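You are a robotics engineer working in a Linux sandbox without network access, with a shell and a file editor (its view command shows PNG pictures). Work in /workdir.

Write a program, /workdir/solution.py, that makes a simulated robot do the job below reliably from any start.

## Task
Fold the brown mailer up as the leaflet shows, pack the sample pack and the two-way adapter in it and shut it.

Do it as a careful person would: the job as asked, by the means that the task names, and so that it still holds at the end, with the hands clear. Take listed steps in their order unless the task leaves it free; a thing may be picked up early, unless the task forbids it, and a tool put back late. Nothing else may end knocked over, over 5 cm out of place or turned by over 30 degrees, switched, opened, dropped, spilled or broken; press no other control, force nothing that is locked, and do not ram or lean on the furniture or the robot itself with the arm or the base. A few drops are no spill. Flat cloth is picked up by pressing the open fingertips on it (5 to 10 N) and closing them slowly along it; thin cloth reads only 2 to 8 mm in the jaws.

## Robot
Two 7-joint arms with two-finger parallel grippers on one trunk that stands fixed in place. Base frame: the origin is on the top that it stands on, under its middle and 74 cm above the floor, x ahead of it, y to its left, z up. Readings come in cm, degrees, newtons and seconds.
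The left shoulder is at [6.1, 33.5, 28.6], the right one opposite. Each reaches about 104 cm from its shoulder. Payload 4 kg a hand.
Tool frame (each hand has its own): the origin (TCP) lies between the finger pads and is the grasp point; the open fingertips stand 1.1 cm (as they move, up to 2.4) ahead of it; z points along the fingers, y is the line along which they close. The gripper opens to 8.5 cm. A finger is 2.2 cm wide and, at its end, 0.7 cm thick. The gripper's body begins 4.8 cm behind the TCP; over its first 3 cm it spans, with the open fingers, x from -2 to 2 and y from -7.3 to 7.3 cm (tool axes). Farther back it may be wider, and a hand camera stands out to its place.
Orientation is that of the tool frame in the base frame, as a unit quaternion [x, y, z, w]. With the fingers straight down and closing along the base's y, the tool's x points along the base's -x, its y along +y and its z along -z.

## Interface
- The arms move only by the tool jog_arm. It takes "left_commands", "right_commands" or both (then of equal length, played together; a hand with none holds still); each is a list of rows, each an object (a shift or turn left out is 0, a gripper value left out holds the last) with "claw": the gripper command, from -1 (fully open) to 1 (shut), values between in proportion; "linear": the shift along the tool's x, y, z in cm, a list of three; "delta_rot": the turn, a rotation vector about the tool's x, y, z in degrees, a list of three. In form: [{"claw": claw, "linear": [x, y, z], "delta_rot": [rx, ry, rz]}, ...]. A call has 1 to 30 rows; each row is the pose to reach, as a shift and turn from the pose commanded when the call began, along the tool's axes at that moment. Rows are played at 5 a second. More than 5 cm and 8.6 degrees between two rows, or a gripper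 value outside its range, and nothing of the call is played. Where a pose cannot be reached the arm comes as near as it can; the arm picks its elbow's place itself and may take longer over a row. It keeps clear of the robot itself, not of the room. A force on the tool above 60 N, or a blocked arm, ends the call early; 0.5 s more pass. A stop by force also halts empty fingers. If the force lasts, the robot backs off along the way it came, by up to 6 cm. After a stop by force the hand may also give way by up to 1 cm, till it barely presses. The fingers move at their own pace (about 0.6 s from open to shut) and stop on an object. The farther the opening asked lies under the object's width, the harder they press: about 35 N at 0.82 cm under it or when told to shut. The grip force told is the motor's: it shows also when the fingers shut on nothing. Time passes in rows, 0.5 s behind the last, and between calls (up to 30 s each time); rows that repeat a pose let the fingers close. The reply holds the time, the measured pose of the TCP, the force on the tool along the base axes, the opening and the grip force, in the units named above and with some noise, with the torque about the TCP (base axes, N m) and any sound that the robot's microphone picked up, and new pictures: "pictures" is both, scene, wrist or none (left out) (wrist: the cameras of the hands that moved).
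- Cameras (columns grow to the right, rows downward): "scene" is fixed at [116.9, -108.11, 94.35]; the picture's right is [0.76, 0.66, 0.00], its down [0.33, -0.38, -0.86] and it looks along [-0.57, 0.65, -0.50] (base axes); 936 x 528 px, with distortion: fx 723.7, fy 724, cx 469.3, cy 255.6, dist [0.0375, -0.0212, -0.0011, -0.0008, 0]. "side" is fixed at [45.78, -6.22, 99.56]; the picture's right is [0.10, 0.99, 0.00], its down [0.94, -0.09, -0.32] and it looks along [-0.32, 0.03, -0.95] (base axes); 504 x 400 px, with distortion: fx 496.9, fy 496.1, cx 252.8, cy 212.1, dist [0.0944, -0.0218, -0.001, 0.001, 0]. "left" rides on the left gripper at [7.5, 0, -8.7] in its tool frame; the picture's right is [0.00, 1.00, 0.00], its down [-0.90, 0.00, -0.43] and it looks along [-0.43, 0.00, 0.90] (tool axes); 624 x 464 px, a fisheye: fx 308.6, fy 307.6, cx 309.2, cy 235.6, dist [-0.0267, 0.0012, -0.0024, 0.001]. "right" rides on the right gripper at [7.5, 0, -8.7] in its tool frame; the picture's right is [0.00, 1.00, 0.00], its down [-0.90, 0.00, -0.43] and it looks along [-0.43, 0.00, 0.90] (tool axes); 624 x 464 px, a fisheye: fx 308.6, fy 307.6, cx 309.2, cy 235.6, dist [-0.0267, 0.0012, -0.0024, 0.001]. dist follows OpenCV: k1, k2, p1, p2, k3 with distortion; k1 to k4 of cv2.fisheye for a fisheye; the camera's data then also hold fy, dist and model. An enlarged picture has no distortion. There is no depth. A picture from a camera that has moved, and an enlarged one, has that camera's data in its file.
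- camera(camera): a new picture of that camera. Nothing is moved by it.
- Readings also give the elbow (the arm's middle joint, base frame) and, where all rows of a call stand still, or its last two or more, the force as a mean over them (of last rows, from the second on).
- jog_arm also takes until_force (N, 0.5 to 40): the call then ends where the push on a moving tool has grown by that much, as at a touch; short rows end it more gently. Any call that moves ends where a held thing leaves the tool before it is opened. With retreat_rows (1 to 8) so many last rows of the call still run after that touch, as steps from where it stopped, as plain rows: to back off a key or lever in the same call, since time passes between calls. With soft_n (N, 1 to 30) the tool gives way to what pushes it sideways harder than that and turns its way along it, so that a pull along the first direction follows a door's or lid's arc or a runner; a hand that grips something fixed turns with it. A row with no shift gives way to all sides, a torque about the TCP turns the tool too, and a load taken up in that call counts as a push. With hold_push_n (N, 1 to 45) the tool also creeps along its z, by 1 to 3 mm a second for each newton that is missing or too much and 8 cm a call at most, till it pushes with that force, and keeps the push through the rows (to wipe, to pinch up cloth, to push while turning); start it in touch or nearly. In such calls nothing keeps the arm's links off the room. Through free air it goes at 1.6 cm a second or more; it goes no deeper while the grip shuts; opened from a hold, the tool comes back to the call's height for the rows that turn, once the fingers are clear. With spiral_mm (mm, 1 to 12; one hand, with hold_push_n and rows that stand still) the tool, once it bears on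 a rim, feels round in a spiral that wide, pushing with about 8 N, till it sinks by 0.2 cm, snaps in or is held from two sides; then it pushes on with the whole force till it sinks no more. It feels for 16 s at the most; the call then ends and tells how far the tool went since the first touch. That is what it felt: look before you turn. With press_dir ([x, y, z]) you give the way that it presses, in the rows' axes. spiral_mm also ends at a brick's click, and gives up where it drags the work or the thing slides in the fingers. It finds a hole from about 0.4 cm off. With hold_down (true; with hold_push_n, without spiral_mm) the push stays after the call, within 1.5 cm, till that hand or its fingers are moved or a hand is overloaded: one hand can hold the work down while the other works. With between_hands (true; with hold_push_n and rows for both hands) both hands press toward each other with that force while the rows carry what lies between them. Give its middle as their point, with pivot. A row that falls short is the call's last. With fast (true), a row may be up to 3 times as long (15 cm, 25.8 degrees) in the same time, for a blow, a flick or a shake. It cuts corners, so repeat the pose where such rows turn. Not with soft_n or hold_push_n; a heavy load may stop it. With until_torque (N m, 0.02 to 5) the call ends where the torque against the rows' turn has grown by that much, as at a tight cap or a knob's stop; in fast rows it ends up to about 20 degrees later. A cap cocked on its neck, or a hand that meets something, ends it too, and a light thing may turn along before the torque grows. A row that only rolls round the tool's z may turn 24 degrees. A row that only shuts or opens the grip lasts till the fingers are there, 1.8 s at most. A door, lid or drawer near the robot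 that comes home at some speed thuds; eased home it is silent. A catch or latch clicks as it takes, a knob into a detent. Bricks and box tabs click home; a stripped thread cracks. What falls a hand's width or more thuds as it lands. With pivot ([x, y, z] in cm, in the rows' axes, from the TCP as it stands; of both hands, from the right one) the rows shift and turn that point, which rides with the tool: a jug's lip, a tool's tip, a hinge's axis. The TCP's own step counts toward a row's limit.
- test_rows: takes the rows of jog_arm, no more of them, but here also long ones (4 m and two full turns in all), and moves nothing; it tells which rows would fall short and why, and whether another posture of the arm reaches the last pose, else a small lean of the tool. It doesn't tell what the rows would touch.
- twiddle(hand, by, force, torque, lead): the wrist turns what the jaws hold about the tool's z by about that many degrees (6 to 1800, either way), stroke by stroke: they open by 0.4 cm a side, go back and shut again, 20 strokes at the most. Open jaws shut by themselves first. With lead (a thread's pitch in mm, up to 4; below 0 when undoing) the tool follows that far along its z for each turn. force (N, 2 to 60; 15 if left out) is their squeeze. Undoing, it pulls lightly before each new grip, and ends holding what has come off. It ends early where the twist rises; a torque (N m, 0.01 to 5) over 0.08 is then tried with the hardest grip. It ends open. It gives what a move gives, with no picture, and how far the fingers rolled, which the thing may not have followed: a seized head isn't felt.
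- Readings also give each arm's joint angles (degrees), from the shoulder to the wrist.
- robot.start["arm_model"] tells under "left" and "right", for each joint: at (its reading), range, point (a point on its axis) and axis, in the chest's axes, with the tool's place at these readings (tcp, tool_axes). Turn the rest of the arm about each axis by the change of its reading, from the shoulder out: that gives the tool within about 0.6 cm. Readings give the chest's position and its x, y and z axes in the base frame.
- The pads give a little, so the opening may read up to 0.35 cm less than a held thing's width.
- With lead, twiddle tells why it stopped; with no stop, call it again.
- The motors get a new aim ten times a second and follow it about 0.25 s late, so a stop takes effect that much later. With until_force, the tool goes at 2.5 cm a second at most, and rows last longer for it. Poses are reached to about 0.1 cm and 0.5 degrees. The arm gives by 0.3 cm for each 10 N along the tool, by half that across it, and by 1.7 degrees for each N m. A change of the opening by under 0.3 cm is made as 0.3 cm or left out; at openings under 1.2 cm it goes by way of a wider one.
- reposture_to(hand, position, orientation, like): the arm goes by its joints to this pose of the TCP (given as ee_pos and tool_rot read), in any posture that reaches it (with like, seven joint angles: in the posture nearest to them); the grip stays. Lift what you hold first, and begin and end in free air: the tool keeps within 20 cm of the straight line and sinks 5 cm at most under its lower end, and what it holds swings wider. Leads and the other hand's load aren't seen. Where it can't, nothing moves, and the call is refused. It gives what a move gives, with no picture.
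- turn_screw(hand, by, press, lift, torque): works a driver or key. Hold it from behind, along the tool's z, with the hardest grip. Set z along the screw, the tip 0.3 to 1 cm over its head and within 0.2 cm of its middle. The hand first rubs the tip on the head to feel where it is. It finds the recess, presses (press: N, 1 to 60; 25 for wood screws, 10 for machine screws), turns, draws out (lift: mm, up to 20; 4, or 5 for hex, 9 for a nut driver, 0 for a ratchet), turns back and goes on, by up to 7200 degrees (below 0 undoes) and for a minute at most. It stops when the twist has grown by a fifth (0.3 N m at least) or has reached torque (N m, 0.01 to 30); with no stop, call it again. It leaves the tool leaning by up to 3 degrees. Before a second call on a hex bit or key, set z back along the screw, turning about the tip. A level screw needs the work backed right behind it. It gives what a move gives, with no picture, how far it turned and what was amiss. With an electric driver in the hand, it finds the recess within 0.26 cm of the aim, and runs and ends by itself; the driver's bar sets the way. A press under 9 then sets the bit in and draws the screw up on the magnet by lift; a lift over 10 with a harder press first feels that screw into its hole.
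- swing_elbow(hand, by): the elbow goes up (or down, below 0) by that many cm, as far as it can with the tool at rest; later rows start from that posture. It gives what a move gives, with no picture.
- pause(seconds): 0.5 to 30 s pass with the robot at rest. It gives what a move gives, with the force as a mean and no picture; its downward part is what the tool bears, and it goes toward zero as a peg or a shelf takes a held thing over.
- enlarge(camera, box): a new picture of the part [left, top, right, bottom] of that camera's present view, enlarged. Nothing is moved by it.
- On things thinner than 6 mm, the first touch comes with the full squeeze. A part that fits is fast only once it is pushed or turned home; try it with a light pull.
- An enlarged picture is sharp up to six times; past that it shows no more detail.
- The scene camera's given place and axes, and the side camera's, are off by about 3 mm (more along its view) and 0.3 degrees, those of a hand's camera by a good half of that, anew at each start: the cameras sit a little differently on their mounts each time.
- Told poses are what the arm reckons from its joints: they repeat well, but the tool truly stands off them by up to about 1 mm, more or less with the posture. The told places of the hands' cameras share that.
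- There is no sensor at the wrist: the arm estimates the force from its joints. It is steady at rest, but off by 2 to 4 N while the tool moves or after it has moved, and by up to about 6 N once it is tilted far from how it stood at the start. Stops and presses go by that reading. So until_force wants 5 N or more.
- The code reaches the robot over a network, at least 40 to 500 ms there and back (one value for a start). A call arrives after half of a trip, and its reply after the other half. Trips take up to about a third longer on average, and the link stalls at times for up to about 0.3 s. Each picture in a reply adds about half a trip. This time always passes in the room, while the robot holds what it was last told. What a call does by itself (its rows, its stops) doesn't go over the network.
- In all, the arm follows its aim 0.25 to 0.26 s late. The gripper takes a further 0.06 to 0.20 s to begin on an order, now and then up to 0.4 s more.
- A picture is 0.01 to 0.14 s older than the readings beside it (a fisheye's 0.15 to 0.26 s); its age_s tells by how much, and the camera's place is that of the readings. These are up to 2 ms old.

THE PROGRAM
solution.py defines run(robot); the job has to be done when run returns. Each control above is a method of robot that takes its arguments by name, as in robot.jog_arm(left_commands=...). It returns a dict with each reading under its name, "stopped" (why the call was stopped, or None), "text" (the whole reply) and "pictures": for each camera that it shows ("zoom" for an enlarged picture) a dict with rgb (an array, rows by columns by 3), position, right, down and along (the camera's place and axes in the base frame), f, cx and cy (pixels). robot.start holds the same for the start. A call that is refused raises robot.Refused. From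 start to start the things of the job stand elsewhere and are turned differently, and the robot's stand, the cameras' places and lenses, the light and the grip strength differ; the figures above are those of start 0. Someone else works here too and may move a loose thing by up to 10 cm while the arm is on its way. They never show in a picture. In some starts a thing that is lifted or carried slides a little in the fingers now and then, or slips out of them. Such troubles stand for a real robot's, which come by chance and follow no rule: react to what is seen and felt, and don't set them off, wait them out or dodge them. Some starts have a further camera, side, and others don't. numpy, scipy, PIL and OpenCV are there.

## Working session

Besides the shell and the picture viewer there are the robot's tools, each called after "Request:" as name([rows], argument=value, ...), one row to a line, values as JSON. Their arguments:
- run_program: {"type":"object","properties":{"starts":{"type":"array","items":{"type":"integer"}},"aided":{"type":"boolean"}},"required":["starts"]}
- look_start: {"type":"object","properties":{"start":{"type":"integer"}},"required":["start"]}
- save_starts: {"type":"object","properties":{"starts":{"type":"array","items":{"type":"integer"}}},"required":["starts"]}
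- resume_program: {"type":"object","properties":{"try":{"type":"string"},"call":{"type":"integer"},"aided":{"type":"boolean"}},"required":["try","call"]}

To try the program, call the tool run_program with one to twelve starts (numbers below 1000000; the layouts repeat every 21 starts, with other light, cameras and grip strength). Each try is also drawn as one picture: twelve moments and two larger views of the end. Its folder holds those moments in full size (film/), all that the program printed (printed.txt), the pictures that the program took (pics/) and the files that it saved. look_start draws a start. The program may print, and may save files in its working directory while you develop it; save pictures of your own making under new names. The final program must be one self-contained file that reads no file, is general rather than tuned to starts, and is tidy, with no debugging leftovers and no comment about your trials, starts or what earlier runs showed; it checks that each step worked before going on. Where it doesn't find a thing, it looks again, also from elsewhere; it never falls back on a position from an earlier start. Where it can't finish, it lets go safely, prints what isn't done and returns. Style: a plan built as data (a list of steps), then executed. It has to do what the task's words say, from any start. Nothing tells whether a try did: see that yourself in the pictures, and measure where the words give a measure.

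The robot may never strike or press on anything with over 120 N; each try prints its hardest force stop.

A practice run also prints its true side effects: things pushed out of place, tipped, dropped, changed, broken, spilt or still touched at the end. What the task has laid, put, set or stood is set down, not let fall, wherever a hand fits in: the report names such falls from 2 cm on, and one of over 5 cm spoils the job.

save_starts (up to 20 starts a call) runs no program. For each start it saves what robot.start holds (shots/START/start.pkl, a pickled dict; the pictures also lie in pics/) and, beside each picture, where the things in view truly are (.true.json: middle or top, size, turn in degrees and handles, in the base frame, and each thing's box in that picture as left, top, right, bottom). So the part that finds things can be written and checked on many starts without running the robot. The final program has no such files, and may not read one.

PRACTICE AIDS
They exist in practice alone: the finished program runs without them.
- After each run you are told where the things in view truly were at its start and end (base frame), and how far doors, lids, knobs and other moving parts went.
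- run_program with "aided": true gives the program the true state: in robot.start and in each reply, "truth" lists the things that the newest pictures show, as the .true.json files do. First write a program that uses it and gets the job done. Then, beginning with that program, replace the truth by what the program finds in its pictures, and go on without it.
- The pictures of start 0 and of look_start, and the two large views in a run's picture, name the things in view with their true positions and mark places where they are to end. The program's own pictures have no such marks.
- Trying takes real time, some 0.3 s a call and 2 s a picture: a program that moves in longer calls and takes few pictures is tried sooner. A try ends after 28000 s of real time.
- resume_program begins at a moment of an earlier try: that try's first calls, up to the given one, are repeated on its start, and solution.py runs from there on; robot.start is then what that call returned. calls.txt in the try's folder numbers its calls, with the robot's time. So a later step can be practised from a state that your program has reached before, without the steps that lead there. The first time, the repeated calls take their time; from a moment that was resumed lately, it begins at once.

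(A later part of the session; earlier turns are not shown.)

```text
start 1034: the program ran to its end; ended at 543 s after 465 calls; force stops 0; side effects: none; picture: runs/063_start1034/film.png
truly, at the start (base frame, cm): brown mailer middle [22.9, 9.8, 0.2], turned 96.0 degrees; sample pack middle [18.3, -32.8, 1.0], turned -106.0 degrees; brown mailer inside top [22.5, 9.8, 0.3], turned 96.0 degrees; two-way adapter middle [24.3, 39.9, 1.0], turned 58.0 degrees; brown mailer left front ear middle [33.0, -0.8, 0.2], turned to -0.0 degrees (shut 90.0, open 0.0); brown mailer front wall middle [31.9, 10.7, 0.2], turned to 0.0 degrees (shut 90.0, open 0.0); brown mailer left outer wall middle [24.2, -2.6, 0.2], turned to -0.0 degrees (shut 90.0, open 0.0); brown mailer left wall top middle [24.6, -6.1, 0.2], turned to 0.0 degrees (shut 90.0, open 0.0); brown mailer left inner wall middle [24.9, -9.5, 0.2], turned to 0.0 degrees (shut 90.0, open 0.0); brown mailer left back ear middle [15.3, -2.7, 0.2], turned to 0.0 degrees (shut 90.0, open 0.0); brown mailer right front ear middle [30.6, 22.3, 0.2], turned to -0.0 degrees (shut 90.0, open 0.0); brown mailer back wall middle [13.9, 8.9, 0.2], turned to -0.0 degrees (shut 90.0, open 0.0); brown mailer right inner wall middle [21.0, 29.1, 0.2], turned to 0.0 degrees (shut 90.0, open 0.0); brown mailer right outer wall middle [21.7, 22.2, 0.2], turned to -0.0 degrees (shut 90.0, open 0.0); brown mailer right wall top middle [21.3, 25.7, 0.2], turned to 0.0 degrees (shut 90.0, open 0.0); brown mailer left lid wing middle [6.1, -2.5, 0.2], turned to 0.0 degrees (shut 90.0, open 0.0)
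truly, at the end (base frame, cm): brown mailer middle [29.1, -0.1, 0.2], turned 90.0 degrees; sample pack middle [29.7, -3.5, 1.3], turned -177.0 degrees; brown mailer inside top [28.7, -0.1, 0.3], turned 90.0 degrees; two-way adapter middle [30.3, 3.6, 1.3], turned -2.0 degrees; brown mailer right wall top middle [29.1, 8.9, 6.4], turned to 92.8 degrees (shut 90.0, open 0.0); brown mailer left wall top middle [29.2, -9.2, 6.4], turned to 93.7 degrees (shut 90.0, open 0.0); brown mailer right lid wing middle [29.0, 8.1, 4.1], turned to 89.0 degrees (shut 90.0, open 0.0); brown mailer left lid wing middle [29.0, -8.4, 4.1], turned to 87.9 degrees (shut 90.0, open 0.0); brown mailer right outer wall middle [29.1, 9.2, 3.3], turned to 89.6 degrees (shut 90.0, open 0.0); brown mailer left outer wall middle [29.2, -9.5, 3.3], turned to 89.6 degrees (shut 90.0, open 0.0); brown mailer right front ear middle [32.4, 8.9, 3.2], turned to 89.5 degrees (shut 90.0, open 0.0); brown mailer left front ear middle [32.5, -9.1, 3.2], turned to 89.5 degrees (shut 90.0, open 0.0); brown mailer right inner wall middle [29.1, 8.5, 3.3], turned to 86.5 degrees (shut 90.0, open 0.0); brown mailer left inner wall middle [29.2, -8.8, 3.3], turned to 86.7 degrees (shut 90.0, open 0.0); brown mailer right back ear middle [25.8, 8.9, 3.2], turned to 89.5 degrees (shut 90.0, open 0.0); brown mailer left back ear middle [25.9, -9.2, 3.2], turned to 89.5 degrees (shut 90.0, open 0.0)
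truly, parts that move: brown mailer left front ear turns from 90 (shut) to 0 (open) degrees: -0 at the start, -57.4 to 150.1 on the way, 89.5 at the end; brown mailer front wall turns from 90 (shut) to 0 (open) degrees: 0 at the start, 0 to 154.7 on the way, 89.5 at the end; brown mailer left outer wall turns from 90 (shut) to 0 (open) degrees: -0 at the start, -0 to 90.4 on the way, 89.6 at the end; brown mailer left wall top turns from 90 (shut) to 0 (open) degrees: 0 at the start, 0 to 98.5 on the way, 93.7 at the end; brown mailer left inner wall turns from 90 (shut) to 0 (open) degrees: 0 at the start, 0 to 112.6 on the way, 86.7 at the end; brown mailer left back ear turns from 90 (shut) to 0 (open) degrees: 0 at the start, 0 to 146 on the way, 89.5 at the end; brown mailer right front ear turns from 90 (shut) to 0 (open) degrees: -0 at the start, -57.4 to 149.1 on the way, 89.5 at the end; brown mailer back wall turns from 90 (shut) to 0 (open) degrees: -0 at the start, -0 to 91.3 on the way, 89.8 at the end

start 1036: the program ran to its end; ended at 539 s after 463 calls; force stops 0; side effects: none; picture: runs/063_start1036/film.png
truly, at the start (base frame, cm): brown mailer middle [29.7, 3.4, 0.2], turned 110.0 degrees; sample pack middle [23.3, -31.5, 1.0], turned 114.0 degrees; brown mailer inside top [29.4, 3.2, 0.3], turned 110.0 degrees; two-way adapter middle [34.4, 31.8, 1.0], turned 147.0 degrees; brown mailer left inner wall middle [36.5, -14.8, 0.2], turned to 0.0 degrees (shut 90.0, open 0.0); brown mailer left front ear middle [42.1, -4.4, 0.2], turned to -0.0 degrees (shut 90.0, open 0.0); brown mailer left wall top middle [35.3, -11.6, 0.2], turned to 0.0 degrees (shut 90.0, open 0.0); brown mailer left outer wall middle [34.1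, -8.3, 0.2], turned to -0.0 degrees (shut 90.0, open 0.0); brown mailer right front ear middle [34.1, 17.4, 0.2], turned to -0.0 degrees (shut 90.0, open 0.0); brown mailer left back ear middle [25.4, -10.6, 0.2], turned to 0.0 degrees (shut 90.0, open 0.0); brown mailer front wall middle [38.2, 6.5, 0.2], turned to 0.0 degrees (shut 90.0, open 0.0); brown mailer right outer wall middle [25.4, 15.1, 0.2], turned to -0.0 degrees (shut 90.0, open 0.0); brown mailer right wall top middle [24.2, 18.4, 0.2], turned to 0.0 degrees (shut 90.0, open 0.0); brown mailer right inner wall middle [23.0, 21.6, 0.2], turned to 0.0 degrees (shut 90.0, open 0.0); brown mailer back wall middle [21.2, 0.2, 0.2], turned to -0.0 degrees (shut 90.0, open 0.0); brown mailer left lid wing middle [16.5, -12.8, 0.2], turned to 0.0 degrees (shut 90.0, open 0.0)
truly, at the end (base frame, cm): brown mailer middle [28.7, 0.1, 0.2], turned 90.0 degrees; sample pack middle [28.8, -3.1, 1.3], turned -178.0 degrees; brown mailer inside top [28.3, 0.1, 0.3], turned 90.0 degrees; two-way adapter middle [28.0, 3.7, 1.3], turned 180.0 degrees; brown mailer left wall top middle [28.6, -9.0, 6.4], turned to 93.7 degrees (shut 90.0, open 0.0); brown mailer right wall top middle [28.8, 9.1, 6.4], turned to 93.2 degrees (shut 90.0, open 0.0); brown mailer left outer wall middle [28.6, -9.3, 3.3], turned to 89.6 degrees (shut 90.0, open 0.0); brown mailer left lid wing middle [28.4, -8.2, 4.0], turned to 87.9 degrees (shut 90.0, open 0.0); brown mailer right outer wall middle [28.8, 9.4, 3.3], turned to 89.6 degrees (shut 90.0, open 0.0); brown mailer right lid wing middle [28.6, 8.3, 4.0], turned to 89.0 degrees (shut 90.0, open 0.0); brown mailer left front ear middle [31.9, -9.0, 3.2], turned to 89.5 degrees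 (shut 90.0, open 0.0); brown mailer left inner wall middle [28.6, -8.6, 3.3], turned to 86.7 degrees (shut 90.0, open 0.0); brown mailer right inner wall middle [28.8, 8.7, 3.3], turned to 86.2 degrees (shut 90.0, open 0.0); brown mailer left back ear middle [25.3, -8.9, 3.2], turned to 89.5 degrees (shut 90.0, open 0.0); brown mailer lid middle [28.5, 0.1, 6.3], turned to 91.5 degrees (shut 90.0, open 0.0); brown mailer tuck flap middle [34.2, 0.0, 3.4], turned to 88.0 degrees (shut 90.0, open 0.0)
truly, parts that move: brown mailer left inner wall turns from 90 (shut) to 0 (open) degrees: 0 at the start, 0 to 110.9 on the way, 86.7 at the end; brown mailer left front ear turns from 90 (shut) to 0 (open) degrees: -0 at the start, -57.1 to 147.5 on the way, 89.5 at the end; brown mailer left wall top turns from 90 (shut) to 0 (open) degrees: 0 at the start, 0 to 98.1 on the way, 93.7 at the end; brown mailer left outer wall turns from 90 (shut) to 0 (open) degrees: -0 at the start, -0 to 90.4 on the way, 89.6 at the end; brown mailer right front ear turns from 90 (shut) to 0 (open) degrees: -0 at the start, -57.1 to 147.7 on the way, 89.5 at the end; brown mailer left back ear turns from 90 (shut) to 0 (open) degrees: 0 at the start, 0 to 145.7 on the way, 89.5 at the end; brown mailer front wall turns from 90 (shut) to 0 (open) degrees: 0 at the start, 0 to 154.7 on the way, 89.6 at the end; brown mailer right outer wall turns from 90 (shut) to 0 (open) degrees: -0 at the start, -0 to 90.4 on the way, 89.6 at the end

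start 1038: the program ran to its end; ended at 744 s after 524 calls; force stops 0; side effects: none; picture: runs/063_start1038/film.png
truly, at the start (base frame, cm): brown mailer middle [26.1, -1.2, 0.2], turned 113.0 degrees; sample pack middle [17.8, -30.6, 1.0], turned 97.0 degrees; brown mailer inside top [25.7, -1.4, 0.3], turned 113.0 degrees; two-way adapter middle [20.4, 25.7, 1.0], turned -62.0 degrees; brown mailer right front ear middle [29.8, 13.0, 0.2], turned to -0.0 degrees (shut 90.0, open 0.0); brown mailer front wall middle [34.4, 2.3, 0.2], turned to 0.0 degrees (shut 90.0, open 0.0); brown mailer left inner wall middle [33.6, -19.1, 0.2], turned to 0.0 degrees (shut 90.0, open 0.0); brown mailer left wall top middle [32.3, -15.9, 0.2], turned to 0.0 degrees (shut 90.0, open 0.0); brown mailer right outer wall middle [21.3, 10.3, 0.2], turned to -0.0 degrees (shut 90.0, open 0.0); brown mailer right wall top middle [19.9, 13.5, 0.2], turned to 0.0 degrees (shut 90.0, open 0.0); brown mailer right inner wall middle [18.6, 16.7, 0.2], turned to 0.0 degrees (shut 90.0, open 0.0); brown mailer left front ear middle [38.8, -8.5, 0.2], turned to -0.0 degrees (shut 90.0, open 0.0); brown mailer left outer wall middle [31.0, -12.7, 0.2], turned to -0.0 degrees (shut 90.0, open 0.0); brown mailer left back ear middle [22.4, -15.4, 0.2], turned to 0.0 degrees (shut 90.0, open 0.0); brown mailer right back ear middle [13.4, 6.0, 0.2], turned to 0.0 degrees (shut 90.0, open 0.0)
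truly, at the end (base frame, cm): brown mailer middle [29.2, 0.0, 0.2], turned 89.0 degrees; sample pack middle [29.5, -3.2, 1.3], turned -179.0 degrees; brown mailer inside top [28.8, 0.0, 0.3], turned 89.0 degrees; two-way adapter middle [30.8, 3.6, 1.3], turned -3.0 degrees; brown mailer right wall top middle [29.3, 9.0, 6.4], turned to 92.9 degrees (shut 90.0, open 0.0); brown mailer left wall top middle [29.1, -9.0, 6.4], turned to 93.9 degrees (shut 90.0, open 0.0); brown mailer right outer wall middle [29.3, 9.4, 3.3], turned to 89.6 degrees (shut 90.0, open 0.0); brown mailer left outer wall middle [29.1, -9.3, 3.3], turned to 89.6 degrees (shut 90.0, open 0.0); brown mailer left lid wing middle [29.0, -8.3, 4.0], turned to 88.0 degrees (shut 90.0, open 0.0); brown mailer right lid wing middle [29.2, 8.2, 4.0], turned to 89.0 degrees (shut 90.0, open 0.0); brown mailer left front ear middle [32.4, -9.0, 3.2], turned to 89.5 degrees (shut 90.0, open 0.0); brown mailer right front ear middle [32.6, 9.0, 3.2], turned to 89.5 degrees (shut 90.0, open 0.0); brown mailer right inner wall middle [29.3, 8.6, 3.3], turned to 86.4 degrees (shut 90.0, open 0.0); brown mailer left inner wall middle [29.1, -8.7, 3.3], turned to 86.5 degrees (shut 90.0, open 0.0); brown mailer right back ear middle [26.0, 9.1, 3.2], turned to 89.5 degrees (shut 90.0, open 0.0); brown mailer left back ear middle [25.8, -9.0, 3.2], turned to 89.5 degrees (shut 90.0, open 0.0)
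truly, parts that move: brown mailer right front ear turns from 90 (shut) to 0 (open) degrees: -0 at the start, -54.3 to 154.4 on the way, 89.5 at the end; brown mailer front wall turns from 90 (shut) to 0 (open) degrees: 0 at the start, 0 to 153.8 on the way, 89.8 at the end; brown mailer left inner wall turns from 90 (shut) to 0 (open) degrees: 0 at the start, 0 to 114.8 on the way, 86.5 at the end; brown mailer left wall top turns from 90 (shut) to 0 (open) degrees: 0 at the start, 0 to 98.5 on the way, 93.9 at the end; brown mailer right outer wall turns from 90 (shut) to 0 (open) degrees: -0 at the start, -0 to 90.4 on the way, 89.6 at the end; brown mailer right wall top turns from 90 (shut) to 0 (open) degrees: 0 at the start, 0 to 98.4 on the way, 92.9 at the end; brown mailer right inner wall turns from 90 (shut) to 0 (open) degrees: 0 at the start, 0 to 114.6 on the way, 86.4 at the end; brown mailer left front ear turns from 90 (shut) to 0 (open) degrees: -0 at the start, -54.3 to 147.7 on the way, 89.5 at the end

start 1063: the program ran to its end; ended at 674 s after 503 calls; force stops 0; side effects: none; picture: runs/063_start1063/film.png
truly, at the start (base frame, cm): brown mailer middle [23.5, -3.8, 0.2], turned 87.0 degrees; sample pack middle [0.7, -21.6, 1.0], turned -39.0 degrees; brown mailer inside top [23.1, -3.8, 0.3], turned 87.0 degrees; two-way adapter middle [13.0, 21.1, 1.0], turned 81.0 degrees; brown mailer right front ear middle [32.9, 7.3, 0.2], turned to -0.0 degrees (shut 90.0, open 0.0); brown mailer right inner wall middle [24.4, 15.6, 0.2], turned to 0.0 degrees (shut 90.0, open 0.0); brown mailer right wall top middle [24.3, 12.2, 0.2], turned to 0.0 degrees (shut 90.0, open 0.0); brown mailer right outer wall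 middle [24.1, 8.7, 0.2], turned to -0.0 degrees (shut 90.0, open 0.0); brown mailer front wall middle [32.5, -4.3, 0.2], turned to 0.0 degrees (shut 90.0, open 0.0); brown mailer left front ear middle [31.8, -15.9, 0.2], turned to -0.0 degrees (shut 90.0, open 0.0); brown mailer right back ear middle [15.1, 8.2, 0.2], turned to 0.0 degrees (shut 90.0, open 0.0); brown mailer left inner wall middle [22.5, -23.2, 0.2], turned to 0.0 degrees (shut 90.0, open 0.0); brown mailer left wall top middle [22.7, -19.8, 0.2], turned to 0.0 degrees (shut 90.0, open 0.0); brown mailer back wall middle [14.4, -3.4, 0.2], turned to -0.0 degrees (shut 90.0, open 0.0); brown mailer left outer wall middle [22.8, -16.3, 0.2], turned to -0.0 degrees (shut 90.0, open 0.0)
truly, at the end (base frame, cm): brown mailer middle [29.1, 0.1, 0.2], turned 89.0 degrees; sample pack middle [29.5, -3.0, 1.3], turned -180.0 degrees; brown mailer inside top [28.7, 0.1, 0.3], turned 89.0 degrees; two-way adapter middle [28.7, 3.8, 1.3], turned 177.0 degrees; brown mailer right wall top middle [29.2, 9.1, 6.4], turned to 92.9 degrees (shut 90.0, open 0.0); brown mailer left wall top middle [29.0, -8.9, 6.4], turned to 93.8 degrees (shut 90.0, open 0.0); brown mailer right outer wall middle [29.2, 9.5, 3.3], turned to 89.6 degrees (shut 90.0, open 0.0); brown mailer right lid wing middle [29.0, 8.4, 4.0], turned to 89.0 degrees (shut 90.0, open 0.0); brown mailer left outer wall middle [29.0, -9.2, 3.3], turned to 89.6 degrees (shut 90.0, open 0.0); brown mailer left lid wing middle [28.9, -8.2, 4.0], turned to 87.9 degrees (shut 90.0, open 0.0); brown mailer right front ear middle [32.5, 9.1, 3.2], turned to 89.5 degrees (shut 90.0, open 0.0); brown mailer left front ear middle [32.3, -8.9, 3.2], turned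 to 89.5 degrees (shut 90.0, open 0.0); brown mailer right inner wall middle [29.2, 8.7, 3.3], turned to 86.5 degrees (shut 90.0, open 0.0); brown mailer left inner wall middle [29.0, -8.6, 3.3], turned to 86.5 degrees (shut 90.0, open 0.0); brown mailer right back ear middle [25.9, 9.2, 3.2], turned to 89.5 degrees (shut 90.0, open 0.0); brown mailer left back ear middle [25.7, -8.9, 3.2], turned to 89.5 degrees (shut 90.0, open 0.0)
truly, parts that move: brown mailer right front ear turns from 90 (shut) to 0 (open) degrees: -0 at the start, -58.4 to 152.4 on the way, 89.5 at the end; brown mailer right inner wall turns from 90 (shut) to 0 (open) degrees: 0 at the start, 0 to 114.4 on the way, 86.5 at the end; brown mailer right wall top turns from 90 (shut) to 0 (open) degrees: 0 at the start, 0 to 98.4 on the way, 92.9 at the end; brown mailer right outer wall turns from 90 (shut) to 0 (open) degrees: -0 at the start, -0 to 90.4 on the way, 89.6 at the end; brown mailer front wall turns from 90 (shut) to 0 (open) degrees: 0 at the start, 0 to 155 on the way, 89.4 at the end; brown mailer left front ear turns from 90 (shut) to 0 (open) degrees: -0 at the start, -58.4 to 148.1 on the way, 89.5 at the end; brown mailer right back ear turns from 90 (shut) to 0 (open) degrees: 0 at the start, 0 to 146.7 on the way, 89.5 at the end; brown mailer left inner wall turns from 90 (shut) to 0 (open) degrees: 0 at the start, 0 to 107.9 on the way, 86.5 at the end

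start 1087: the program ran to its end; ended at 650 s after 516 calls; force stops 0; side effects: none; picture: runs/063_start1087/film.png
truly, at the start (base frame, cm): brown mailer middle [17.5, -1.7, 0.2], turned 128.0 degrees; sample pack middle [18.4, -30.3, 1.0], turned 105.0 degrees; brown mailer inside top [17.2, -1.9, 0.3], turned 128.0 degrees; two-way adapter middle [24.1, 29.3, 1.0], turned -161.0 degrees; brown mailer left inner wall middle [29.6, -16.9, 0.2], turned to 0.0 degrees (shut 90.0, open 0.0); brown mailer left front ear middle [31.7, -5.3, 0.2], turned to -0.0 degrees (shut 90.0, open 0.0); brown mailer front wall middle [24.6, 3.9, 0.2], turned to 0.0 degrees (shut 90.0, open 0.0); brown mailer left wall top middle [27.5, -14.2, 0.2], turned to 0.0 degrees (shut 90.0, open 0.0); brown mailer left outer wall middle [25.3, -11.5, 0.2], turned to -0.0 degrees (shut 90.0, open 0.0); brown mailer right front ear middle [17.3, 12.9, 0.2], turned to -0.0 degrees (shut 90.0, open 0.0); brown mailer left back ear middle [17.8, -16.3, 0.2], turned to 0.0 degrees (shut 90.0, open 0.0)
truly, at the end (base frame, cm): brown mailer middle [29.4, -0.1, 0.2], turned 90.0 degrees; sample pack middle [29.7, -3.3, 1.3], turned -177.0 degrees; brown mailer inside top [29.0, -0.1, 0.3], turned 90.0 degrees; two-way adapter middle [28.5, 3.5, 1.3], turned 178.0 degrees; brown mailer right wall top middle [29.5, 8.9, 6.4], turned to 93.3 degrees (shut 90.0, open 0.0); brown mailer left wall top middle [29.4, -9.1, 6.4], turned to 93.4 degrees (shut 90.0, open 0.0); brown mailer left lid wing middle [29.2, -8.4, 4.1], turned to 87.9 degrees (shut 90.0, open 0.0); brown mailer right outer wall middle [29.5, 9.2, 3.3], turned to 89.6 degrees (shut 90.0, open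 0.0); brown mailer right lid wing middle [29.3, 8.1, 4.1], turned to 89.0 degrees (shut 90.0, open 0.0); brown mailer left outer wall middle [29.4, -9.5, 3.3], turned to 89.6 degrees (shut 90.0, open 0.0); brown mailer left front ear middle [32.7, -9.2, 3.2], turned to 89.5 degrees (shut 90.0, open 0.0); brown mailer right front ear middle [32.8, 8.9, 3.2], turned to 89.5 degrees (shut 90.0, open 0.0); brown mailer left inner wall middle [29.4, -8.8, 3.3], turned to 87.0 degrees (shut 90.0, open 0.0); brown mailer right inner wall middle [29.5, 8.5, 3.3], turned to 86.0 degrees (shut 90.0, open 0.0); brown mailer right back ear middle [26.2, 8.9, 3.2], turned to 89.5 degrees (shut 90.0, open 0.0); brown mailer left back ear middle [26.1, -9.1, 3.2], turned to 89.5 degrees (shut 90.0, open 0.0)
truly, parts that move: brown mailer left inner wall turns from 90 (shut) to 0 (open) degrees: 0 at the start, 0 to 110.7 on the way, 87 at the end; brown mailer left front ear turns from 90 (shut) to 0 (open) degrees: -0 at the start, -51.4 to 152.3 on the way, 89.5 at the end; brown mailer front wall turns from 90 (shut) to 0 (open) degrees: 0 at the start, 0 to 153 on the way, 89.9 at the end; brown mailer left wall top turns from 90 (shut) to 0 (open) degrees: 0 at the start, 0 to 98.3 on the way, 93.4 at the end; brown mailer left outer wall turns from 90 (shut) to 0 (open) degrees: -0 at the start, -0 to 90.4 on the way, 89.6 at the end; brown mailer right front ear turns from 90 (shut) to 0 (open) degrees: -0 at the start, -51.4 to 149.5 on the way, 89.5 at the end; brown mailer left back ear turns from 90 (shut) to 0 (open) degrees: 0 at the start, 0 to 145.4 on the way, 89.5 at the end; brown mailer left lid wing turns from 90 (shut) to 0 (open) degrees: 0 at the start, 0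 to 97.8 on the way, 87.9 at the end
Trouble with 'lay the sample pack within reach': stopped in row 6 (right hand): the held thing left the tool; the commanded pose is now the measured one.
Trouble with 'pack the sample pack': stopped in row 5 (right hand): the held thing left the tool; the commanded pose is now the measured one.

start 1048: the program ran to its end; ended at 821 s after 498 calls; force stops 0; side effects: none; picture: runs/063_start1048/film.png
truly, at the start (base frame, cm): brown mailer middle [21.0, 13.6, 0.2], turned 124.0 degrees; sample pack middle [21.2, -22.6, 1.0], turned -155.0 degrees; brown mailer inside top [20.7, 13.4, 0.3], turned 124.0 degrees; two-way adapter middle [31.3, 32.3, 1.0], turned 101.0 degrees; brown mailer left inner wall middle [31.8, -2.6, 0.2], turned to 0.0 degrees (shut 90.0, open 0.0); brown mailer left front ear middle [34.9, 8.9, 0.2], turned to -0.0 degrees (shut 90.0, open 0.0); brown mailer left wall top middle [29.9, 0.3, 0.2], turned to 0.0 degrees (shut 90.0, open 0.0); brown mailer left outer wall middle [28.0, 3.2, 0.2], turned to -0.0 degrees (shut 90.0, open 0.0); brown mailer left back ear middle [20.1, -1.0, 0.2], turned to 0.0 degrees (shut 90.0, open 0.0); brown mailer front wall middle [28.5, 18.6, 0.2], turned to 0.0 degrees (shut 90.0, open 0.0); brown mailer back wall middle [13.5, 8.5, 0.2], turned to -0.0 degrees (shut 90.0, open 0.0); brown mailer left lid wing middle [11.9, -5.2, 0.2], turned to 0.0 degrees (shut 90.0, open 0.0); brown mailer right front ear middle [22.0, 28.2, 0.2], turned to -0.0 degrees (shut 90.0, open 0.0); brown mailer lid middle [6.1, 3.6, 0.2], turned to -0.0 degrees (shut 90.0, open 0.0); brown mailer right outer wall middle [14.1, 24.0, 0.2], turned to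 -0.0 degrees (shut 90.0, open 0.0); brown mailer right back ear middle [7.1, 18.3, 0.2], turned to 0.0 degrees (shut 90.0, open 0.0)
truly, at the end (base frame, cm): brown mailer middle [29.1, 0.0, 0.2], turned 90.0 degrees; sample pack middle [29.3, -3.2, 1.3], turned 179.0 degrees; brown mailer inside top [28.7, 0.0, 0.3], turned 90.0 degrees; two-way adapter middle [28.8, 3.7, 1.3], turned 179.0 degrees; brown mailer right wall top middle [29.2, 9.0, 6.4], turned to 93.3 degrees (shut 90.0, open 0.0); brown mailer left wall top middle [29.0, -9.0, 6.4], turned to 93.8 degrees (shut 90.0, open 0.0); brown mailer right lid wing middle [29.0, 8.2, 4.1], turned to 89.0 degrees (shut 90.0, open 0.0); brown mailer right outer wall middle [29.2, 9.4, 3.3], turned to 89.6 degrees (shut 90.0, open 0.0); brown mailer left lid wing middle [28.9, -8.3, 4.1], turned to 88.0 degrees (shut 90.0, open 0.0); brown mailer left outer wall middle [29.0, -9.3, 3.3], turned to 89.6 degrees (shut 90.0, open 0.0); brown mailer right front ear middle [32.5, 9.0, 3.2], turned to 89.5 degrees (shut 90.0, open 0.0); brown mailer left front ear middle [32.3, -9.0, 3.2], turned to 89.5 degrees (shut 90.0, open 0.0); brown mailer right inner wall middle [29.2, 8.6, 3.3], turned to 86.0 degrees (shut 90.0, open 0.0); brown mailer left inner wall middle [29.0, -8.7, 3.3], turned to 86.5 degrees (shut 90.0, open 0.0); brown mailer right back ear middle [25.9, 9.0, 3.2], turned to 89.5 degrees (shut 90.0, open 0.0); brown mailer left back ear middle [25.7, -9.0, 3.2], turned to 89.5 degrees (shut 90.0, open 0.0)
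truly, parts that move: brown mailer left inner wall turns from 90 (shut) to 0 (open) degrees: 0 at the start, 0 to 110.5 on the way, 86.5 at the end; brown mailer left front ear turns from 90 (shut) to 0 (open) degrees: -0 at the start, -35.9 to 153.7 on the way, 89.5 at the end; brown mailer left wall top turns from 90 (shut) to 0 (open) degrees: 0 at the start, 0 to 98.1 on the way, 93.8 at the end; brown mailer left outer wall turns from 90 (shut) to 0 (open) degrees: -0 at the start, -0 to 90.4 on the way, 89.6 at the end; brown mailer left back ear turns from 90 (shut) to 0 (open) degrees: 0 at the start, 0 to 146.8 on the way, 89.5 at the end; brown mailer front wall turns from 90 (shut) to 0 (open) degrees: 0 at the start, 0 to 148.9 on the way, 89.6 at the end; brown mailer back wall turns from 90 (shut) to 0 (open) degrees: -0 at the start, -0 to 91.3 on the way, 89.5 at the end; brown mailer left lid wing turns from 90 (shut) to 0 (open) degrees: 0 at the start, -1 to 97.5 on the way, 88 at the end
```

```bash
cd /workdir && python3 sm.py 63 2>&1 | head -150
```

```text
063_start1019 worst err (0.16, '38') min support (0.78, '17')
  E38.0 lost:sample5 lost:sample6 lost:sample7 lost:sample8 fw89 feL86 beL88(84.0) feR86 beR86 fw80 fw87 bw0 bw51 bw51 bw87 feR86 !! feL86 !! lid1 lid1 lid0 lid63 lid49 tk58 lid90 tk90
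  [24] DONE t764
063_start1029 worst err (0.2, '13') min support (0.77, '14')
  E37.8 fw88 feL86 beL88(84.7) feR85 beR85 fw80 fw88 bw0 bw51 bw51 bw88 feR86 !! feL86 !! lid-0 lid0 lid0 lid-0 lid64 lid48 tk62 lid90 tk90
  [20] !! Trouble with 'pack the sample pack': stopped in row 7 (right hand): the held thing left the tool; the commanded pose is now the measured one.
  [24] DONE t653
063_start1030 worst err (0.17, '65') min support (0.79, '15')
  E37.8 fw89 feL86 beL87(83.8) feR86 beR85 fw80 fw89 bw0 bw49 bw52 bw52 bw86 bw88 feR86 !! feL86 !! lid-0 lid-0 lid-0 lid64 lid47 tk62 lid90 tk90
  [24] DONE t699
063_start1031 worst err (0.17, '39') min support (0.77, '20')
  E42.6 fw89 feL86 beL86 feR85 beR86 fw80 fw88 bw0 bw52 bw52 bw88 feR86 !! feL86 !! lid0 lid0 lid0 lid63 lid48 tk62 lid90 tk90
  [24] DONE t690
063_start1034 worst err (0.26, '62') min support (0.78, '15')
  E37.8 fw89 feL86 beL85 feR86 beR86 fw81 fw89 bw0 bw51 bw51 bw88 feR86 !! feL86 !! lid0 lid1 lid0 lid64 lid48 tk61 lid90 tk90
  [24] DONE t543
063_start1036 worst err (0.21, '37') min support (0.73, '66')
  E42.6 fw89 feL86 beL85 feR86 beR86 fw80 fw89 bw1 bw50 bw50 bw85 bw88 feR86 !! feL86 !! lid-2 lid-1 lid-1 lid75(64.4) lid48 tk64 lid90 tk90
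  [24] DONE t539
063_start1038 worst err (0.27, '45') min support (0.79, '19')
  E37.8 fw89 feL86(89.2) beL88(84.5) feR86 beR84 fw80 fw89 bw0 bw52 bw51 bw88 feR86 !! feL86(88.9) !! lid0 lid0 lid0 lid63 lid49 tk61 lid90 tk90
  [24] DONE t743
063_start1048 worst err (0.12, '16') min support (0.8, '51')
  E42.8 fw87 feL86 beL86 feR86(89.6) beR86 fw83 fw88 bw-0 bw51 bw50 bw87 feR86(89.5) !! feL86 !! lid-1 lid-1 lid-1 lid63 lid48 tk62 lid90 tk90
  [24] DONE t818
063_start1063 worst err (0.22, '47') min support (0.81, '15')
  E37.8 fw89 feL85 beL87(84.4) feR85 beR85 fw80 fw88 bw0 bw52 bw52 bw89 feR86 !! feL86 !! lid0 lid1 lid1 lid64 lid48 tk61 lid90 tk90
  [24] DONE t673
063_start1064 worst err (0.24, '39') min support (0.76, '59')
  E37.8 fw86 feL86 beL88(83.9) feR86 beR85 fw78 fw87 bw0 bw51 bw50 bw88 feR86 !! feL86 !! lid0 lid1 lid-0 lid64 lid49 tk61 lid90 tk90
  [24] DONE t601
063_start1074 worst err (0.13, '9') min support (0.8, '15')
  E37.8 fw90 feL86 beL87(84.5) feR86 beR85 fw81 fw87 bw-0 bw48 bw52 bw52 bw85 bw88 feR86 !! feL86 !! lid1 lid-1 lid-0 lid-0
  [20] !! Trouble with 'pack the sample pack': there is no way round the mailer.
  [22] * #442 t538 drop_wing<fold_wings  right hand out of reach, approached as far as the arm can: row 3 (row 3: joint 6 at its end (1 is at the shoulder); short by 1.1 cm and 0.0 degrees)
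  [22] * #443 t539 drop_wing<fold_wings  right hand out of reach, approached as far as the arm can: row 1 (row 1: joint 6 at its end (1 is at the shoulder); short by 1.1 cm and 1.0 degrees)
  [22] * #444 t540 drop_wing<fold_wings  right hand out of reach, approached as far as the arm can: row 1 (row 1: joint 6 at its end (1 is at the shoulder); short by 2.1 cm and 1.0 degrees)
  [22] * #445 t540 drop_wing<fold_wings  right hand out of reach, approached as far as the arm can: row 1 (row 1: joint 6 at its end (1 is at the shoulder); short by 3.3 cm and 2.0 degrees)
  [22] !! Trouble with 'fold the lid's wings in': an arm fell short.
  [22] FAILED fold the lid's wings in
063_start1087 worst err (0.34, '42') min support (0.76, '48')
  E37.8 fw88 feL86 beL87 feR87 beR86 fw82 fw89 bw0 bw49 bw52 bw52 bw86 bw88 feR86 !! feL86 !! lid0 lid0 lid0 lid0 lid63 lid50 tk59 lid90 tk90
  [7] !! Trouble with 'lay the sample pack within reach': stopped in row 6 (right hand): the held thing left the tool; the commanded pose is now the measured one.
  [20] !! Trouble with 'pack the sample pack': stopped in row 5 (right hand): the held thing left the tool; the commanded pose is now the measured one.
  [24] DONE t650
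```

```bash
cd /workdir && wc -l src/* && python3 sm.py 63.1074 s 19 22 2>&1 | cut -c1-220 | head -150
```

```text
    89 src/a_head.py
   412 src/b_vis.py
   244 src/c_mot.py
   188 src/d_job.py
   594 src/e_fold.py
   362 src/f_pack.py
   125 src/g_shut.py
    75 src/h_plan.py
    90 src/z_dbg.py
  2179 total
== 19 set the box back from the table's edge [[24, 14, 0], [29, 39, -7]] #318 t389
. #319 t392 rise<set_box_back RF(-1,0,6)w1.0 
L 49 #322 set_box_back s0.91 err -0.01,0.04,-0.1
. #323 t394 slide_held<set_box_back b@[30.0,-0.1,0.2] 89/0
. #324 t396 let_go<set_box_back TR=93
L 50 #329 set_box_back s0.91 err 0.01,0.01,0.3
== 20 pack the sample pack [[29, 9, -2], [38, 9, 10]] #329 t400
L 51 #332 s0.92 err 0.01,0.02,0.3
A lid 0.6 true -0.0
I 52 sample pack 23.7,-30.0,92 s0.87 true ([23.7, -30.0, 1.0], 92.0)
G sample pack (-1, 92, 34, [30.0, -3.0, 10.0, -1.0]) 1s
I 53 sample pack 23.7,-30.0,92 s0.89 true ([23.7, -30.0, 1.0], 92.0)
I 54 sample pack 23.7,-30.0,92 s0.88 true ([23.7, -30.0, 1.0], 92.0)
. #346 t418 pick<pack s@[23.8,-29.8,1.2] 92/0
. #347 t419 pick<pack s@[23.7,-29.9,3.2] 92/0
!! Trouble with 'pack the sample pack': there is no way round the mailer.
. #348 t421 put_down<back_off s@[23.7,-29.9,1.0] 92/0
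. #350 t423 let_go<put_down b@[29.8,0.4,2.0] 88/11
. #351 t427 retire<back_off b@[32.6,2.3,0.2] 103/0
L 55 #356 s0.90 err 0.00,-0.04,0.1
A lid -0.8 true -0.0
I 56 sample pack 23.8,-29.8,92 s0.85 true ([23.7, -29.9, 1.0], 92.0)
G sample pack (-1, 92, 34, [33.0, -1.0, 10.0, 13.0]) 2s
I 57 sample pack 23.8,-29.8,92 s0.87 true ([23.7, -29.9, 1.0], 92.0)
I 58 sample pack 23.8,-29.8,92 s0.86 true ([23.7, -29.9, 1.0], 92.0)
. #371 t448 pick<pack s@[23.8,-29.7,1.2] 92/0
. #372 t449 pick<pack s@[23.7,-29.6,3.3] 92/0
. #373 t455 follow<pack s@[33.1,-0.7,10.3] 13/6
L 59 #376 pack s0.87 err -0.02,-0.10,0.1
. #380 t458 set_down<pack s@[33.0,-0.7,10.3] 16/10
. #381 t461 set_down<pack s@[32.9,-0.7,4.6] 16/10
. #382 t463 set_down<pack s@[32.9,-0.7,2.1] 16/10
. #383 t465 set_down<pack s@[33.0,-0.9,1.3] 16/0
I 60 sample pack 32.9,-0.9,16 s0.73 true ([33.0, -0.9, 1.3], 16.0)
== 21 pack the adapter [[24, 11, 0], [46, 13, 18]] #388 t473
L 61 #391 s0.84 err 0.00,-0.07,0.1
A lid -0.2 true -0.0
I 62 adapter 20.0,29.1,40 s0.86 true ([20.6, 29.5, 1.0], 39.0)
G adapter (1, 40, 28, [32.0, 6.0, 10.0, 13.0]) 1s
I 63 adapter 20.0,29.0,39 s0.69 true ([20.6, 29.5, 1.0], 39.0)
I 64 adapter 19.9,28.9,40 s0.72 true ([20.6, 29.5, 1.0], 39.0)
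. #404 t484 pick<pack t@[20.8,29.5,1.2] 39/0
. #405 t485 pick<pack t@[20.8,29.5,3.2] 39/0
. #406 t489 follow<pack t@[32.5,5.6,10.3] 13/0
L 65 #409 pack s0.92 err -0.09,-0.06,0.3
. #413 t491 set_down<pack t@[32.2,5.7,10.3] 11/9
. #414 t494 set_down<pack t@[32.2,5.7,5.4] 11/9
. #415 t496 set_down<pack t@[32.2,5.7,2.9] 11/9
. #416 t497 set_down<pack t@[32.2,5.9,1.3] 11/0
I 66 adapter 31.4,5.7,11 s0.57 true ([32.2, 5.9, 1.3], 11.0)
== 22 fold the lid's wings in [[19, 11, -6], [46, 13, 18]] #421 t505
L 67 #426 s0.86 err -0.01,-0.03,0.0
A lid -0.5 true -0.0
. #429 t513 fold_wings b@[32.4,2.2,0.2] 103/0
. #430 t519 fold_wings lid=-3 WL=97 WR=98 s@[32.7,-1.0,1.3] 16/0 t@[32.0,5.7,1.3] 11/0
. #431 t522 fold_wings lid=50 b@[32.0,2.1,0.2] 103/0
. #432 t522 drop_wing<fold_wings WL=89
. #433 t524 drop_wing<fold_wings t@[31.8,5.7,1.3] 11/0
. #434 t527 drop_wing<fold_wings bw=91
L 68 #438 fold_wings s0.85 err -0.03,0.03,0.7
. #440 t534 drop_wing<fold_wings WR=90 b@[31.7,1.8,0.2] 103/0 s@[32.4,-1.2,1.3] 16/0 t@[31.6,5.5,1.3] 11/0
. #441 t537 drop_wing<fold_wings WR=88
* #442 t538 drop_wing<fold_wings  right hand out of reach, approached as far as the arm can: row 3 (row 3: joint 6 at its end (1 is at the shoulder); short by 1.1 cm and 0.0 degrees)
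* #443 t539 drop_wing<fold_wings  right hand out of reach, approached as far as the arm can: row 1 (row 1: joint 6 at its end (1 is at the shoulder); short by 1.1 cm and 1.0 degrees)
* #444 t540 drop_wing<fold_wings  right hand out of reach, approached as far as the arm can: row 1 (row 1: joint 6 at its end (1 is at the shoulder); short by 2.1 cm and 1.0 degrees)
* #445 t540 drop_wing<fold_wings  right hand out of reach, approached as far as the arm can: row 1 (row 1: joint 6 at its end (1 is at the shoulder); short by 3.3 cm and 2.0 degrees)
!! Trouble with 'fold the lid's wings in': an arm fell short.
. #446 t543 retire<back_off lid=27 WL=81 WR=82
FAILED fold the lid's wings in
END 
```

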